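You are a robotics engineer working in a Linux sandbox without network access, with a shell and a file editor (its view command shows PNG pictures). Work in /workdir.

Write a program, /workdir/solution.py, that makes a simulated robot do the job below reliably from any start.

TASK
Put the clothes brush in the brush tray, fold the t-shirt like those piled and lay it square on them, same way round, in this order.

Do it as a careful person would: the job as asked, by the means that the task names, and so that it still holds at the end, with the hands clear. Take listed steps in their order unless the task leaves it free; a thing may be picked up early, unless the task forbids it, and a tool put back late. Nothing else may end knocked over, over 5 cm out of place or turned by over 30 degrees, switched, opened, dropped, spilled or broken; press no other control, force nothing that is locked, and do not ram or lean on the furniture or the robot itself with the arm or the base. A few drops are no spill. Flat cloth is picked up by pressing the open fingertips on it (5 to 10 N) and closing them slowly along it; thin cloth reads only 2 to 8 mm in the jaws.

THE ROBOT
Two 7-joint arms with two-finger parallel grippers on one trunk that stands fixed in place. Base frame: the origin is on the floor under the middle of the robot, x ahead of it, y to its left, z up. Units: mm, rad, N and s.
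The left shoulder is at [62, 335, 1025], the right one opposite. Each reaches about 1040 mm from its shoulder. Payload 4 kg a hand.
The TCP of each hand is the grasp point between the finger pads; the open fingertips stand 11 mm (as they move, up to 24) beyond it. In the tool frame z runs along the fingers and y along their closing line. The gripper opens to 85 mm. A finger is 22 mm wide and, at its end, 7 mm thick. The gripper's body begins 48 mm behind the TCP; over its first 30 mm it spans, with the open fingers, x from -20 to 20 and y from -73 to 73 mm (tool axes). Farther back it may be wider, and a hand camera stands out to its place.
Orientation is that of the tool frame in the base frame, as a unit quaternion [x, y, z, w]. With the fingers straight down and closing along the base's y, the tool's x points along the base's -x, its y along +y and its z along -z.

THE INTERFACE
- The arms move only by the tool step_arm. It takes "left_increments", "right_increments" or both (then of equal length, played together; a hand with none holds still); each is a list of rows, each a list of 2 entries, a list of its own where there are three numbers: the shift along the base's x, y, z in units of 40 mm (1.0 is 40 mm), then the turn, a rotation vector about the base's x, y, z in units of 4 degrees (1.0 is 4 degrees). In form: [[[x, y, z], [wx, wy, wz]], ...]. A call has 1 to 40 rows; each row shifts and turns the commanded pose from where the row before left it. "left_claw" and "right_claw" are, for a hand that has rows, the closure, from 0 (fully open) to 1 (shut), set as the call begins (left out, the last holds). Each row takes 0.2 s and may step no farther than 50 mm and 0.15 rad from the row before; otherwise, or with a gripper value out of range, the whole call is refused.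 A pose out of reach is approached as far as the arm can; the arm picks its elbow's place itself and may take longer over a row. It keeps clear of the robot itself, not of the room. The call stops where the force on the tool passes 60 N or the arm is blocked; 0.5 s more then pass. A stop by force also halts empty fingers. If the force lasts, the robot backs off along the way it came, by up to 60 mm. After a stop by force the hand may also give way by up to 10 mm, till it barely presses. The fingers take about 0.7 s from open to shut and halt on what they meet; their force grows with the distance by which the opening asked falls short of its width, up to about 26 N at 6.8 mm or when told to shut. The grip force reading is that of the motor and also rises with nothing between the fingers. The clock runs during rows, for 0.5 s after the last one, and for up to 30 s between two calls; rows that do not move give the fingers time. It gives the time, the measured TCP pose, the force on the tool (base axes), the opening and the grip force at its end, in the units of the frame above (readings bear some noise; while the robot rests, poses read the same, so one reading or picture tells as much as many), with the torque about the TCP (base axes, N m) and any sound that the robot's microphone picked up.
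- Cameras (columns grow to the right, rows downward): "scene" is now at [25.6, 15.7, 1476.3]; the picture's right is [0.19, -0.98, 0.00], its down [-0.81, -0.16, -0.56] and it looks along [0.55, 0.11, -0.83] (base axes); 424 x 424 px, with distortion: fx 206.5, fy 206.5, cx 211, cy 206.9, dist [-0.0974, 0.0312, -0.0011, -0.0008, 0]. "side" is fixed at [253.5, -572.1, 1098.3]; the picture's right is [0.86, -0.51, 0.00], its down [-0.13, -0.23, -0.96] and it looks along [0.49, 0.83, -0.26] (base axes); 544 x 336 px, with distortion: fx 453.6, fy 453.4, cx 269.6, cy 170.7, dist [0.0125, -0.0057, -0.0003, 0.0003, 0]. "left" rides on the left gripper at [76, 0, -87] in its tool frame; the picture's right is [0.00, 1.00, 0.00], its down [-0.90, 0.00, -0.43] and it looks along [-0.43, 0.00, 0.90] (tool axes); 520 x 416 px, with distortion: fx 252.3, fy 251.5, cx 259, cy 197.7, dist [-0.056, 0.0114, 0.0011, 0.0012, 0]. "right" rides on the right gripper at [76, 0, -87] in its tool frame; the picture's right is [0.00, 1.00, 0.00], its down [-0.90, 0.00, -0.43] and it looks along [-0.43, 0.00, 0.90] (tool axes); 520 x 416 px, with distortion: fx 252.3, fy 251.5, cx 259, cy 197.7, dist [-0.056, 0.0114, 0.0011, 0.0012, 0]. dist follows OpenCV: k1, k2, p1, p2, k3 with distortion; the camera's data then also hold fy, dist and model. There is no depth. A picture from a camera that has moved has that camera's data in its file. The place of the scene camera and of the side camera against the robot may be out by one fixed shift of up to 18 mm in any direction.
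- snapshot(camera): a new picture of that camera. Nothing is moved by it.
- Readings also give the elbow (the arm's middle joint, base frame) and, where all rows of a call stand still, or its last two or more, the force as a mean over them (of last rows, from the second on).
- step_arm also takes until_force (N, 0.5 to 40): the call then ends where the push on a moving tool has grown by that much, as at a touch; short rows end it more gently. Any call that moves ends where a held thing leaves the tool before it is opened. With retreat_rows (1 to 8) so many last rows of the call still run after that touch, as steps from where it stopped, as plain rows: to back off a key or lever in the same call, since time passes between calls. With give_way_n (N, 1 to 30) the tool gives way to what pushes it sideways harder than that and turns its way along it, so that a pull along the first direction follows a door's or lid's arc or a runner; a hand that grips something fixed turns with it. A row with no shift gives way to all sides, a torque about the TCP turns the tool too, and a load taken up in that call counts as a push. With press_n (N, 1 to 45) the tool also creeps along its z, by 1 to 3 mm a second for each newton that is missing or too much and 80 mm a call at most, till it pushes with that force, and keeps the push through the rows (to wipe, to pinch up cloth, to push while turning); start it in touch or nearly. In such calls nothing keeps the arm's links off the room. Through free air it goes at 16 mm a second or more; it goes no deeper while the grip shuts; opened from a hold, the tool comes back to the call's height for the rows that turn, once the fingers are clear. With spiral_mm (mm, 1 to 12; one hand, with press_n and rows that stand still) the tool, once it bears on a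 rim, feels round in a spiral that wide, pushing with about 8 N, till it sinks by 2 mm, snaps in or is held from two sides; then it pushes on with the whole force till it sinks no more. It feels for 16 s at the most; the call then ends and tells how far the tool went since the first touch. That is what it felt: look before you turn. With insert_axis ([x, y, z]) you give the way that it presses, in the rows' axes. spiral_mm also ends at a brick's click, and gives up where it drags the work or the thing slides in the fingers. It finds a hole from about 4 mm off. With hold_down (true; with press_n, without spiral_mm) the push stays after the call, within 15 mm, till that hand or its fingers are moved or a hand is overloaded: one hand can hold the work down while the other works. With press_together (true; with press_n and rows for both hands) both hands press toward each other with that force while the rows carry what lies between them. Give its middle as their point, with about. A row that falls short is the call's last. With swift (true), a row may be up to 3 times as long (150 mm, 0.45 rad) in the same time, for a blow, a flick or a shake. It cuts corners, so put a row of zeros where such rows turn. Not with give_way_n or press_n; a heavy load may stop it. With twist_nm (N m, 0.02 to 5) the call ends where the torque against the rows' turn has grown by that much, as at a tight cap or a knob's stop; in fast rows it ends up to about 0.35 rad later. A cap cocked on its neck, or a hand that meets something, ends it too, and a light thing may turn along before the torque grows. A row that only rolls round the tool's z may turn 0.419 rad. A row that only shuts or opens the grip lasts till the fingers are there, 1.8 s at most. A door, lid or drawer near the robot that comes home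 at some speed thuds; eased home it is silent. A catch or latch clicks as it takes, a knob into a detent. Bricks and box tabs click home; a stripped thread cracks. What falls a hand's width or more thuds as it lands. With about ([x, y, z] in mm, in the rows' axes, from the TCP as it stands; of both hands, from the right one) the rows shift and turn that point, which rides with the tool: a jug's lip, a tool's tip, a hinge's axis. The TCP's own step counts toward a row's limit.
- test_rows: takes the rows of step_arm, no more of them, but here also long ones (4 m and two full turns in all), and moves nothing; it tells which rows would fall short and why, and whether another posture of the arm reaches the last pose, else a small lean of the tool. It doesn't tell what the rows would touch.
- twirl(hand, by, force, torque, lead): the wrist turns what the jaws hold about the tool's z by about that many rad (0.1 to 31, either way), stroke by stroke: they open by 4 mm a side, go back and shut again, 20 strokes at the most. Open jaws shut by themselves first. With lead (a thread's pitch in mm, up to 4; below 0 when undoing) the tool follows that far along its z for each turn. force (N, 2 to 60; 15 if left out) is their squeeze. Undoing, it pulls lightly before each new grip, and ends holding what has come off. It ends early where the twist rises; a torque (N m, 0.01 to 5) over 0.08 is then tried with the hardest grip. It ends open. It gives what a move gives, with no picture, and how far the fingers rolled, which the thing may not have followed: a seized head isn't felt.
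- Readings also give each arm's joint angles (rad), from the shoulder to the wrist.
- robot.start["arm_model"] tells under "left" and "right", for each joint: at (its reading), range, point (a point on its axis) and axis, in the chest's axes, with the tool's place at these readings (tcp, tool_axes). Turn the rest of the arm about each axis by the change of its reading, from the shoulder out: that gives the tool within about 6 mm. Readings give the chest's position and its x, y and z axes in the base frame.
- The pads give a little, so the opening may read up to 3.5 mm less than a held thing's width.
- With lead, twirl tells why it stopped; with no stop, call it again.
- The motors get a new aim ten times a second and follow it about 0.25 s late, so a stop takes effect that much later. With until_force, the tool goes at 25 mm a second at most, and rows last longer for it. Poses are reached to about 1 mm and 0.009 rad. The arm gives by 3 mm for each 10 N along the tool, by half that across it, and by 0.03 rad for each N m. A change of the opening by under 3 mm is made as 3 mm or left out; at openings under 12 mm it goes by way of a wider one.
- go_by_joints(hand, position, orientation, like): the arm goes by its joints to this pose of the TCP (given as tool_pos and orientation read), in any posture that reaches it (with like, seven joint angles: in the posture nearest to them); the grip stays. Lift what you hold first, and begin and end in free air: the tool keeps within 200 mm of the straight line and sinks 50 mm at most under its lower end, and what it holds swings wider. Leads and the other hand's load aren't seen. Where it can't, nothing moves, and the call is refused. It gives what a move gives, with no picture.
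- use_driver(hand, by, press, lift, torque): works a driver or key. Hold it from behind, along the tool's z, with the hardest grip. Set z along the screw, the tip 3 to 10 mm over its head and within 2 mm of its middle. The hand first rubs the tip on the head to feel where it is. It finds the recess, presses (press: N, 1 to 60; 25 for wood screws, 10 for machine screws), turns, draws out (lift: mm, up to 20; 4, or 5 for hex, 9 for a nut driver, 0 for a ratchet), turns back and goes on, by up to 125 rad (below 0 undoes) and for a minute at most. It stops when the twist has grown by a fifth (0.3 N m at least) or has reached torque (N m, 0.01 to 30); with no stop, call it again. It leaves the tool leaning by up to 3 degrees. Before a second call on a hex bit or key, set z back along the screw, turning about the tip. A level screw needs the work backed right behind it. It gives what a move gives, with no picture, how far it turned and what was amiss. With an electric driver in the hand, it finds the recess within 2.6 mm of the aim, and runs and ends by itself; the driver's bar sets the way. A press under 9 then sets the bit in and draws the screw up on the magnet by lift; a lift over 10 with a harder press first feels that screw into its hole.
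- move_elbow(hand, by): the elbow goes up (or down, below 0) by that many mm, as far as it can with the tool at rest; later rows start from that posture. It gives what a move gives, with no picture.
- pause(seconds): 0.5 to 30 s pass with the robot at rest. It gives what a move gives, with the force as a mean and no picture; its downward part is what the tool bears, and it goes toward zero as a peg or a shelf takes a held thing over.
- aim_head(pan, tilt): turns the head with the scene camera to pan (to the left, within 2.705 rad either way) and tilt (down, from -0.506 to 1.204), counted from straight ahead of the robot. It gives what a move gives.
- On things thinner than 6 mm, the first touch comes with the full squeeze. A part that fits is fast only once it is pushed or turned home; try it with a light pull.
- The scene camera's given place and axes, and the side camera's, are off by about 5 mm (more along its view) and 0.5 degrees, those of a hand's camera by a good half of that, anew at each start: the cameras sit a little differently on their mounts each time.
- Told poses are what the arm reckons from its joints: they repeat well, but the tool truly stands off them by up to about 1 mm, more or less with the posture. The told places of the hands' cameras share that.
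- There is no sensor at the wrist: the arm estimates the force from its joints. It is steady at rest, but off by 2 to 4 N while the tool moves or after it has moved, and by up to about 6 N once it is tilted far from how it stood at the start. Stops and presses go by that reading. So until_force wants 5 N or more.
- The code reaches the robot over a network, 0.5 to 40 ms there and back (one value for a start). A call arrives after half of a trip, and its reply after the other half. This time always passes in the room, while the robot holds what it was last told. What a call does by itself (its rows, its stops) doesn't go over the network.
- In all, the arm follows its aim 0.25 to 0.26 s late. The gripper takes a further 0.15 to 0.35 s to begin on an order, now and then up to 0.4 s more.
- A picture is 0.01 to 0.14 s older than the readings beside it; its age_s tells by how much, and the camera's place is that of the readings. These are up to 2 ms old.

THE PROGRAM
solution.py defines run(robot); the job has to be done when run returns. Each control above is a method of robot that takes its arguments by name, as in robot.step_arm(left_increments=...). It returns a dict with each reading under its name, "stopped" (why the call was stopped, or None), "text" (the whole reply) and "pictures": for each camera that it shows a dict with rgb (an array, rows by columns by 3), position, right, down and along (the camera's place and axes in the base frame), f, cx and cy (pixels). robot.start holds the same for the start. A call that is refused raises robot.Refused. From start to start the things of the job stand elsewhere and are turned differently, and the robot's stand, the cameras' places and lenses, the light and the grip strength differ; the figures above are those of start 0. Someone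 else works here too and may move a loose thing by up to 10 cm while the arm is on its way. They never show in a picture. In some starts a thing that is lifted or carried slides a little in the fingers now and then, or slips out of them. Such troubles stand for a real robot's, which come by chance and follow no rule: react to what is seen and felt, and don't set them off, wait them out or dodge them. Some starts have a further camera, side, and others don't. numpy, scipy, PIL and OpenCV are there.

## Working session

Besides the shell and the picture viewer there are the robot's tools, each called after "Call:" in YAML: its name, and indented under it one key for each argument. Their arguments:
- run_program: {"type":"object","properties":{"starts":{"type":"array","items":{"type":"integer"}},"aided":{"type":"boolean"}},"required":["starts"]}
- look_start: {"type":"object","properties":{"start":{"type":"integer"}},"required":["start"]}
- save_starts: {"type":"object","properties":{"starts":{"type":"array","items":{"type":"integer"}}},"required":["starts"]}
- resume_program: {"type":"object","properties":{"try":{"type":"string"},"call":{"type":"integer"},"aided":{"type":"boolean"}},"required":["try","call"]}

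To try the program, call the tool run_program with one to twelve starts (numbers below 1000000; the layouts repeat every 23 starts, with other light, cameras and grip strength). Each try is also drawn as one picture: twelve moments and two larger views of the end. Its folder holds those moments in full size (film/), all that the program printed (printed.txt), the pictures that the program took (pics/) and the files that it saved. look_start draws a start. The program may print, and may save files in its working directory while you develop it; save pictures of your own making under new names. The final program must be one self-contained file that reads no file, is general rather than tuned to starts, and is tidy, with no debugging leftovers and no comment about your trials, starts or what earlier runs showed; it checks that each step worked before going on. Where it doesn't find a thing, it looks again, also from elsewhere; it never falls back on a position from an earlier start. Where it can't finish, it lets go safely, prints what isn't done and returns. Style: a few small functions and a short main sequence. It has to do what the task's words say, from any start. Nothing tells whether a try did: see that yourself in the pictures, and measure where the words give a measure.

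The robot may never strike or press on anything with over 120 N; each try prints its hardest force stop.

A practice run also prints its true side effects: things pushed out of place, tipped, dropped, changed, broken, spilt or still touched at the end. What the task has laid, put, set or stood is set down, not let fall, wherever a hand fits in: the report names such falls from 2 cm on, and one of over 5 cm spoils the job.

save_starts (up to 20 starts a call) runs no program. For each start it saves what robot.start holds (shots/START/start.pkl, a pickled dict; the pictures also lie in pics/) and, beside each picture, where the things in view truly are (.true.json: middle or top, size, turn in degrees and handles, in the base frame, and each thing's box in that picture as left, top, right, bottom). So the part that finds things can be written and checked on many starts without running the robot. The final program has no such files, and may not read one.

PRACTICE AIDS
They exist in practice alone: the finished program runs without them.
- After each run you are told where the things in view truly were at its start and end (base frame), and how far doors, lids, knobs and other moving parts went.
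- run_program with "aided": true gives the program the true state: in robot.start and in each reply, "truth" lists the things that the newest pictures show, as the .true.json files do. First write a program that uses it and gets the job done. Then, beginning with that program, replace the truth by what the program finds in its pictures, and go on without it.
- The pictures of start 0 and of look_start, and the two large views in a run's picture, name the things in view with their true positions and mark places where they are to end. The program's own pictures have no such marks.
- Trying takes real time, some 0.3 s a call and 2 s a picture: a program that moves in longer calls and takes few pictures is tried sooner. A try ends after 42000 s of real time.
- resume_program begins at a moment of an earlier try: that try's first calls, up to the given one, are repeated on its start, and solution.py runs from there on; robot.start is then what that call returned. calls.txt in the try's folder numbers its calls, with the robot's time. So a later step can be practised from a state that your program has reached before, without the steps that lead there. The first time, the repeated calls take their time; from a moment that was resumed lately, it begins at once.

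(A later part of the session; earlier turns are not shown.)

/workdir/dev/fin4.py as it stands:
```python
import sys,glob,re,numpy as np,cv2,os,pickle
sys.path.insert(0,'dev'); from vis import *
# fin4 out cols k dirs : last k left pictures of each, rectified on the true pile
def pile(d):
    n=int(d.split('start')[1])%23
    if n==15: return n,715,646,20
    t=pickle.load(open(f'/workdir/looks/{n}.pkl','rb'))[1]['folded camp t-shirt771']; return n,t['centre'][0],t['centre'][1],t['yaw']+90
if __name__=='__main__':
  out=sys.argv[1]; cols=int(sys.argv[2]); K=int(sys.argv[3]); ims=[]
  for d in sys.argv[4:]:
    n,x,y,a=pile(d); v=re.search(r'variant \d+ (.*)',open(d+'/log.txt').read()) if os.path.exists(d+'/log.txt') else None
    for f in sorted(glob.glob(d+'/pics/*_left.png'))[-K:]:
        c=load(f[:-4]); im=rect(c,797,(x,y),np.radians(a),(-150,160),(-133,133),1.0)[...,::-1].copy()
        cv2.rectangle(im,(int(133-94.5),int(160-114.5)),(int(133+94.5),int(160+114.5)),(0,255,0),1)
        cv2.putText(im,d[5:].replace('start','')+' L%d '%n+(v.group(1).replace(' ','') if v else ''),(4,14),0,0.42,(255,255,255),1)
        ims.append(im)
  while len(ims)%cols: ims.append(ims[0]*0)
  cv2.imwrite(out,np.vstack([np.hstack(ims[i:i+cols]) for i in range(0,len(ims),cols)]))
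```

Call:
run_program:
  starts: [3012,3013,3014,3015,3016,3017,3018,3019,3020,3021,3022,3029]

```text
start 3012: the program ran to its end; ended at 195 s after 105 calls; force stops 0; side effects: none; picture: runs/059_start3012/film.png
truly, at the start (base frame, mm): clothes brush middle [677.0, 38.0, 754.0], turned -9.0 degrees; brush tray top [673.0, -84.0, 744.0], turned 17.0 degrees; orange camp t-shirt middle [719.0, 303.0, 742.0], its own corners (two of the hem, then the upper outer ends) [[454.0, 410.0, 742.0], [532.0, 87.0, 742.0], [889.0, 84.0, 743.0], [771.0, 575.0, 743.0]], the middle of its top edge [916.0, 350.0, 742.0], 100% lying open; brush tray middle [673.0, -84.0, 754.0], turned 17.0 degrees
truly, at the end (base frame, mm): clothes brush middle [675.0, -83.0, 758.0], turned 17.0 degrees; brush tray top [673.0, -84.0, 744.0], turned 17.0 degrees; orange camp t-shirt middle [578.0, 711.0, 794.0], its own corners (two of the hem, then the upper outer ends) [[658.0, 724.0, 800.0], [664.0, 710.0, 796.0], [601.0, 782.0, 796.0], [645.0, 672.0, 788.0]], the middle of its top edge [691.0, 738.0, 785.0], 27% lying open; folded camp t-shirt middle [592.0, 710.0, 771.0], turned -80.0 degrees; folded camp t-shirt middle [593.0, 699.0, 750.0], turned -82.0 degrees; brush tray middle [673.0, -84.0, 754.0], turned 17.0 degrees

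start 3013: the program ran to its end; ended at 188 s after 98 calls; force stops 0; side effects: none; picture: runs/059_start3013/film.png
truly, at the start (base frame, mm): clothes brush middle [692.0, 77.0, 754.0], turned 13.0 degrees; brush tray top [717.0, -78.0, 744.0], turned 9.0 degrees; orange camp t-shirt middle [704.0, 292.0, 742.0], its own corners (two of the hem, then the upper outer ends) [[441.0, 403.0, 742.0], [515.0, 78.0, 742.0], [872.0, 71.0, 743.0], [760.0, 563.0, 743.0]], the middle of its top edge [901.0, 337.0, 742.0], 100% lying open; folded camp t-shirt middle [538.0, 631.0, 771.0], turned -90.0 degrees; folded camp t-shirt middle [537.0, 620.0, 750.0], turned -92.0 degrees; brush tray middle [717.0, -78.0, 754.0], turned 9.0 degrees
truly, at the end (base frame, mm): clothes brush middle [716.0, -75.0, 758.0], turned 8.0 degrees; brush tray top [717.0, -77.0, 744.0], turned 8.0 degrees; orange camp t-shirt middle [515.0, 633.0, 797.0], its own corners (two of the hem, then the upper outer ends) [[606.0, 641.0, 798.0], [623.0, 606.0, 796.0], [548.0, 686.0, 805.0], [540.0, 566.0, 791.0]], the middle of its top edge [623.0, 624.0, 794.0], 24% lying open; folded camp t-shirt middle [538.0, 631.0, 771.0], turned -90.0 degrees; folded camp t-shirt middle [537.0, 620.0, 750.0], turned -92.0 degrees; brush tray middle [717.0, -77.0, 754.0], turned 8.0 degrees

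start 3014: the program ran to its end; ended at 193 s after 97 calls; force stops 0; side effects: none; picture: runs/059_start3014/film.png
truly, at the start (base frame, mm): clothes brush middle [637.0, -26.0, 754.0], turned -10.0 degrees; brush tray top [696.0, -207.0, 744.0], turned 29.0 degrees; orange camp t-shirt middle [745.0, 199.0, 742.0], its own corners (two of the hem, then the upper outer ends) [[502.0, 349.0, 742.0], [526.0, 16.0, 742.0], [877.0, -45.0, 743.0], [842.0, 458.0, 743.0]], the middle of its top edge [947.0, 213.0, 742.0], 100% lying open; brush tray middle [696.0, -207.0, 754.0], turned 29.0 degrees
truly, at the end (base frame, mm): clothes brush middle [699.0, -206.0, 758.0], turned 28.0 degrees; brush tray top [696.0, -207.0, 744.0], turned 29.0 degrees; orange camp t-shirt middle [604.0, 609.0, 795.0], its own corners (two of the hem, then the upper outer ends) [[701.0, 604.0, 795.0], [721.0, 569.0, 792.0], [627.0, 674.0, 800.0], [646.0, 550.0, 792.0]], the middle of its top edge [713.0, 635.0, 793.0], 26% lying open; folded camp t-shirt middle [612.0, 612.0, 771.0], turned -86.0 degrees; folded camp t-shirt middle [611.0, 602.0, 750.0], turned -89.0 degrees; brush tray middle [696.0, -207.0, 754.0], turned 29.0 degrees

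start 3015: the program ran to its end; ended at 169 s after 90 calls; force stops 0; side effects: none; picture: runs/059_start3015/film.png
truly, at the start (base frame, mm): clothes brush middle [629.0, 30.0, 754.0], turned 20.0 degrees; brush tray top [631.0, -128.0, 744.0], turned 6.0 degrees; orange camp t-shirt middle [751.0, 259.0, 742.0], its own corners (two of the hem, then the upper outer ends) [[512.0, 416.0, 742.0], [527.0, 83.0, 742.0], [876.0, 12.0, 743.0], [854.0, 517.0, 743.0]], the middle of its top edge [953.0, 268.0, 742.0], 100% lying open; brush tray middle [631.0, -128.0, 754.0], turned 6.0 degrees
truly, at the end (base frame, mm): clothes brush middle [632.0, -129.0, 758.0], turned 6.0 degrees; brush tray top [631.0, -128.0, 744.0], turned 6.0 degrees; orange camp t-shirt middle [631.0, 635.0, 796.0], its own corners (two of the hem, then the upper outer ends) [[719.0, 659.0, 801.0], [746.0, 642.0, 793.0], [645.0, 701.0, 799.0], [682.0, 584.0, 786.0]], the middle of its top edge [737.0, 673.0, 792.0], 26% lying open; folded camp t-shirt middle [645.0, 635.0, 771.0], turned -73.0 degrees; folded camp t-shirt middle [648.0, 633.0, 750.0], turned -76.0 degrees; brush tray middle [631.0, -128.0, 754.0], turned 6.0 degrees

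start 3016: the program ran to its end; ended at 180 s after 90 calls; force stops 0; side effects: none; picture: runs/059_start3016/film.png
truly, at the start (base frame, mm): clothes brush middle [636.0, -42.0, 754.0], turned 30.0 degrees; brush tray top [724.0, -218.0, 744.0], turned 23.0 degrees; orange camp t-shirt middle [757.0, 196.0, 742.0], its own corners (two of the hem, then the upper outer ends) [[501.0, 323.0, 742.0], [554.0, -5.0, 742.0], [910.0, -35.0, 743.0], [830.0, 463.0, 743.0]], the middle of its top edge [957.0, 228.0, 742.0], 100% lying open; brush tray middle [724.0, -218.0, 754.0], turned 23.0 degrees
truly, at the end (base frame, mm): clothes brush middle [725.0, -214.0, 758.0], turned 23.0 degrees; brush tray top [723.0, -217.0, 744.0], turned 23.0 degrees; orange camp t-shirt middle [638.0, 591.0, 794.0], its own corners (two of the hem, then the upper outer ends) [[718.0, 634.0, 802.0], [720.0, 641.0, 793.0], [639.0, 660.0, 796.0], [699.0, 548.0, 786.0]], the middle of its top edge [739.0, 641.0, 790.0], 27% lying open; folded camp t-shirt middle [650.0, 598.0, 771.0], turned -63.0 degrees; folded camp t-shirt middle [652.0, 594.0, 750.0], turned -65.0 degrees; brush tray middle [723.0, -217.0, 754.0], turned 23.0 degrees

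start 3017: the program ran to its end; ended at 202 s after 111 calls; force stops 0; side effects: none; picture: runs/059_start3017/film.png
truly, at the start (base frame, mm): clothes brush middle [651.0, -50.0, 754.0], turned -3.0 degrees; brush tray top [688.0, -160.0, 744.0], turned 19.0 degrees; orange camp t-shirt middle [730.0, 200.0, 742.0], its own corners (two of the hem, then the upper outer ends) [[471.0, 318.0, 742.0], [535.0, -9.0, 742.0], [892.0, -26.0, 743.0], [794.0, 469.0, 743.0]], the middle of its top edge [929.0, 239.0, 742.0], 100% lying open; brush tray middle [688.0, -160.0, 754.0], turned 19.0 degrees; folded camp t-shirt middle [627.0, 575.0, 771.0], turned -77.0 degrees; folded camp t-shirt middle [627.0, 566.0, 750.0], turned -80.0 degrees
truly, at the end (base frame, mm): clothes brush middle [689.0, -159.0, 758.0], turned 19.0 degrees; brush tray top [688.0, -160.0, 744.0], turned 19.0 degrees; orange camp t-shirt middle [611.0, 575.0, 795.0], its own corners (two of the hem, then the upper outer ends) [[696.0, 604.0, 801.0], [718.0, 568.0, 792.0], [630.0, 643.0, 797.0], [660.0, 519.0, 787.0]], the middle of its top edge [720.0, 597.0, 787.0], 25% lying open; folded camp t-shirt middle [626.0, 575.0, 771.0], turned -77.0 degrees; folded camp t-shirt middle [627.0, 566.0, 750.0], turned -80.0 degrees; brush tray middle [688.0, -160.0, 754.0], turned 19.0 degrees

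start 3018: the program ran to its end; ended at 179 s after 97 calls; force stops 0; side effects: none; picture: runs/059_start3018/film.png
truly, at the start (base frame, mm): clothes brush middle [650.0, -92.0, 754.0], turned -6.0 degrees; brush tray top [682.0, -252.0, 744.0], turned -4.0 degrees; orange camp t-shirt middle [744.0, 159.0, 742.0], its own corners (two of the hem, then the upper outer ends) [[491.0, 291.0, 742.0], [539.0, -39.0, 742.0], [894.0, -75.0, 743.0], [822.0, 425.0, 743.0]], the middle of its top edge [945.0, 187.0, 742.0], 100% lying open; brush tray middle [682.0, -252.0, 754.0], turned -4.0 degrees
truly, at the end (base frame, mm): clothes brush middle [683.0, -252.0, 758.0], turned -4.0 degrees; brush tray top [682.0, -252.0, 744.0], turned -4.0 degrees; orange camp t-shirt middle [643.0, 535.0, 794.0], its own corners (two of the hem, then the upper outer ends) [[726.0, 566.0, 801.0], [746.0, 536.0, 794.0], [668.0, 598.0, 799.0], [689.0, 476.0, 790.0]], the middle of its top edge [747.0, 562.0, 783.0], 26% lying open; folded camp t-shirt middle [656.0, 536.0, 771.0], turned -79.0 degrees; folded camp t-shirt middle [657.0, 528.0, 750.0], turned -82.0 degrees; brush tray middle [682.0, -252.0, 754.0], turned -4.0 degrees

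start 3019: the program ran to its end; ended at 192 s after 110 calls; force stops 0; side effects: none; picture: runs/059_start3019/film.png
truly, at the start (base frame, mm): clothes brush middle [628.0, -39.0, 754.0], turned 22.0 degrees; brush tray top [683.0, -145.0, 744.0], turned 5.0 degrees; orange camp t-shirt middle [735.0, 231.0, 742.0], its own corners (two of the hem, then the upper outer ends) [[471.0, 339.0, 742.0], [548.0, 15.0, 742.0], [905.0, 12.0, 743.0], [788.0, 503.0, 743.0]], the middle of its top edge [932.0, 278.0, 742.0], 100% lying open; brush tray middle [683.0, -145.0, 754.0], turned 5.0 degrees; folded camp t-shirt middle [555.0, 557.0, 771.0], turned -63.0 degrees; folded camp t-shirt middle [557.0, 555.0, 750.0], turned -66.0 degrees
truly, at the end (base frame, mm): clothes brush middle [684.0, -146.0, 758.0], turned 4.0 degrees; brush tray top [683.0, -145.0, 744.0], turned 5.0 degrees; orange camp t-shirt middle [550.0, 549.0, 795.0], its own corners (two of the hem, then the upper outer ends) [[638.0, 587.0, 799.0], [668.0, 567.0, 791.0], [542.0, 616.0, 796.0], [608.0, 514.0, 791.0]], the middle of its top edge [642.0, 610.0, 798.0], 25% lying open; folded camp t-shirt middle [555.0, 557.0, 771.0], turned -63.0 degrees; folded camp t-shirt middle [557.0, 555.0, 750.0], turned -66.0 degrees; brush tray middle [683.0, -145.0, 754.0], turned 5.0 degrees

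start 3020: the program ran to its end; ended at 191 s after 97 calls; force stops 0; side effects: none; picture: runs/059_start3020/film.png
truly, at the start (base frame, mm): clothes brush middle [606.0, -19.0, 754.0], turned -17.0 degrees; brush tray top [659.0, -162.0, 744.0], turned -6.0 degrees; orange camp t-shirt middle [761.0, 212.0, 742.0], its own corners (two of the hem, then the upper outer ends) [[523.0, 370.0, 742.0], [536.0, 37.0, 742.0], [885.0, -35.0, 743.0], [866.0, 469.0, 743.0]], the middle of its top edge [963.0, 220.0, 742.0], 100% lying open; brush tray middle [659.0, -162.0, 754.0], turned -6.0 degrees; folded camp t-shirt middle [679.0, 577.0, 771.0], turned -86.0 degrees; folded camp t-shirt middle [678.0, 569.0, 750.0], turned -89.0 degrees
truly, at the end (base frame, mm): clothes brush middle [659.0, -161.0, 758.0], turned -6.0 degrees; brush tray top [659.0, -162.0, 744.0], turned -6.0 degrees; orange camp t-shirt middle [669.0, 575.0, 794.0], its own corners (two of the hem, then the upper outer ends) [[757.0, 587.0, 800.0], [776.0, 571.0, 794.0], [700.0, 638.0, 795.0], [707.0, 506.0, 786.0]], the middle of its top edge [777.0, 586.0, 789.0], 26% lying open; folded camp t-shirt middle [679.0, 577.0, 771.0], turned -86.0 degrees; folded camp t-shirt middle [678.0, 569.0, 750.0], turned -89.0 degrees; brush tray middle [659.0, -162.0, 754.0], turned -6.0 degrees

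start 3021: the program ran to its end; ended at 199 s after 107 calls; force stops 0; side effects: none; picture: runs/059_start3021/film.png
truly, at the start (base frame, mm): clothes brush middle [602.0, -40.0, 754.0], turned 12.0 degrees; brush tray top [659.0, -200.0, 744.0], turned -20.0 degrees; orange camp t-shirt middle [734.0, 205.0, 742.0], its own corners (two of the hem, then the upper outer ends) [[489.0, 351.0, 742.0], [516.0, 19.0, 742.0], [869.0, -37.0, 743.0], [827.0, 466.0, 743.0]], the middle of its top edge [936.0, 221.0, 742.0], 100% lying open; brush tray middle [659.0, -200.0, 754.0], turned -20.0 degrees; folded camp t-shirt middle [676.0, 617.0, 771.0], turned -99.0 degrees; folded camp t-shirt middle [673.0, 608.0, 750.0], turned -102.0 degrees
truly, at the end (base frame, mm): clothes brush middle [661.0, -200.0, 758.0], turned -20.0 degrees; brush tray top [659.0, -200.0, 744.0], turned -20.0 degrees; orange camp t-shirt middle [665.0, 623.0, 795.0], its own corners (two of the hem, then the upper outer ends) [[791.0, 633.0, 795.0], [767.0, 554.0, 787.0], [699.0, 678.0, 797.0], [686.0, 563.0, 793.0]], the middle of its top edge [770.0, 600.0, 794.0], 26% lying open; folded camp t-shirt middle [676.0, 617.0, 771.0], turned -99.0 degrees; folded camp t-shirt middle [673.0, 608.0, 750.0], turned -102.0 degrees; brush tray middle [659.0, -200.0, 754.0], turned -20.0 degrees

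start 3022: the program ran to its end; ended at 176 s after 92 calls; force stops 0; side effects: none; picture: runs/059_start3022/film.png
truly, at the start (base frame, mm): clothes brush middle [579.0, -31.0, 754.0], turned -4.0 degrees; brush tray top [696.0, -195.0, 744.0], turned -14.0 degrees; orange camp t-shirt middle [737.0, 196.0, 742.0], its own corners (two of the hem, then the upper outer ends) [[494.0, 345.0, 742.0], [518.0, 13.0, 742.0], [870.0, -48.0, 743.0], [834.0, 456.0, 743.0]], the middle of its top edge [940.0, 210.0, 742.0], 100% lying open; brush tray middle [696.0, -195.0, 754.0], turned -14.0 degrees; folded camp t-shirt middle [637.0, 567.0, 771.0], turned -99.0 degrees; folded camp t-shirt middle [634.0, 557.0, 750.0], turned -101.0 degrees
truly, at the end (base frame, mm): clothes brush middle [697.0, -196.0, 758.0], turned -14.0 degrees; brush tray top [696.0, -195.0, 744.0], turned -14.0 degrees; orange camp t-shirt middle [626.0, 570.0, 795.0], its own corners (two of the hem, then the upper outer ends) [[714.0, 563.0, 801.0], [733.0, 532.0, 792.0], [667.0, 623.0, 799.0], [644.0, 502.0, 792.0]], the middle of its top edge [739.0, 556.0, 791.0], 26% lying open; folded camp t-shirt middle [637.0, 567.0, 771.0], turned -99.0 degrees; folded camp t-shirt middle [634.0, 557.0, 750.0], turned -101.0 degrees; brush tray middle [696.0, -195.0, 754.0], turned -14.0 degrees

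start 3029: the program ran to its end; ended at 194 s after 104 calls; force stops 0; side effects: none; picture: runs/059_start3029/film.png
truly, at the start (base frame, mm): clothes brush middle [708.0, -63.0, 754.0], turned -11.0 degrees; brush tray top [637.0, -230.0, 744.0], turned 21.0 degrees; orange camp t-shirt middle [757.0, 180.0, 742.0], its own corners (two of the hem, then the upper outer ends) [[517.0, 335.0, 742.0], [533.0, 3.0, 742.0], [883.0, -67.0, 743.0], [860.0, 437.0, 743.0]], the middle of its top edge [959.0, 189.0, 742.0], 100% lying open; brush tray middle [637.0, -230.0, 754.0], turned 21.0 degrees; folded camp t-shirt middle [627.0, 537.0, 771.0], turned -91.0 degrees; folded camp t-shirt middle [626.0, 525.0, 750.0], turned -94.0 degrees
truly, at the end (base frame, mm): clothes brush middle [639.0, -228.0, 758.0], turned 22.0 degrees; brush tray top [637.0, -230.0, 744.0], turned 21.0 degrees; orange camp t-shirt middle [611.0, 532.0, 794.0], its own corners (two of the hem, then the upper outer ends) [[691.0, 517.0, 799.0], [721.0, 447.0, 796.0], [643.0, 591.0, 801.0], [643.0, 467.0, 794.0]], the middle of its top edge [717.0, 540.0, 783.0], 26% lying open; folded camp t-shirt middle [627.0, 537.0, 771.0], turned -91.0 degrees; folded camp t-shirt middle [626.0, 525.0, 750.0], turned -94.0 degrees; brush tray middle [637.0, -230.0, 754.0], turned 21.0 degrees
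```

```bash
cd /workdir && cat runs/059_start*/printed.txt; python3 dev/fin4.py pics/f.png 6 1 runs/059_start*
```

```text
(no output)
```

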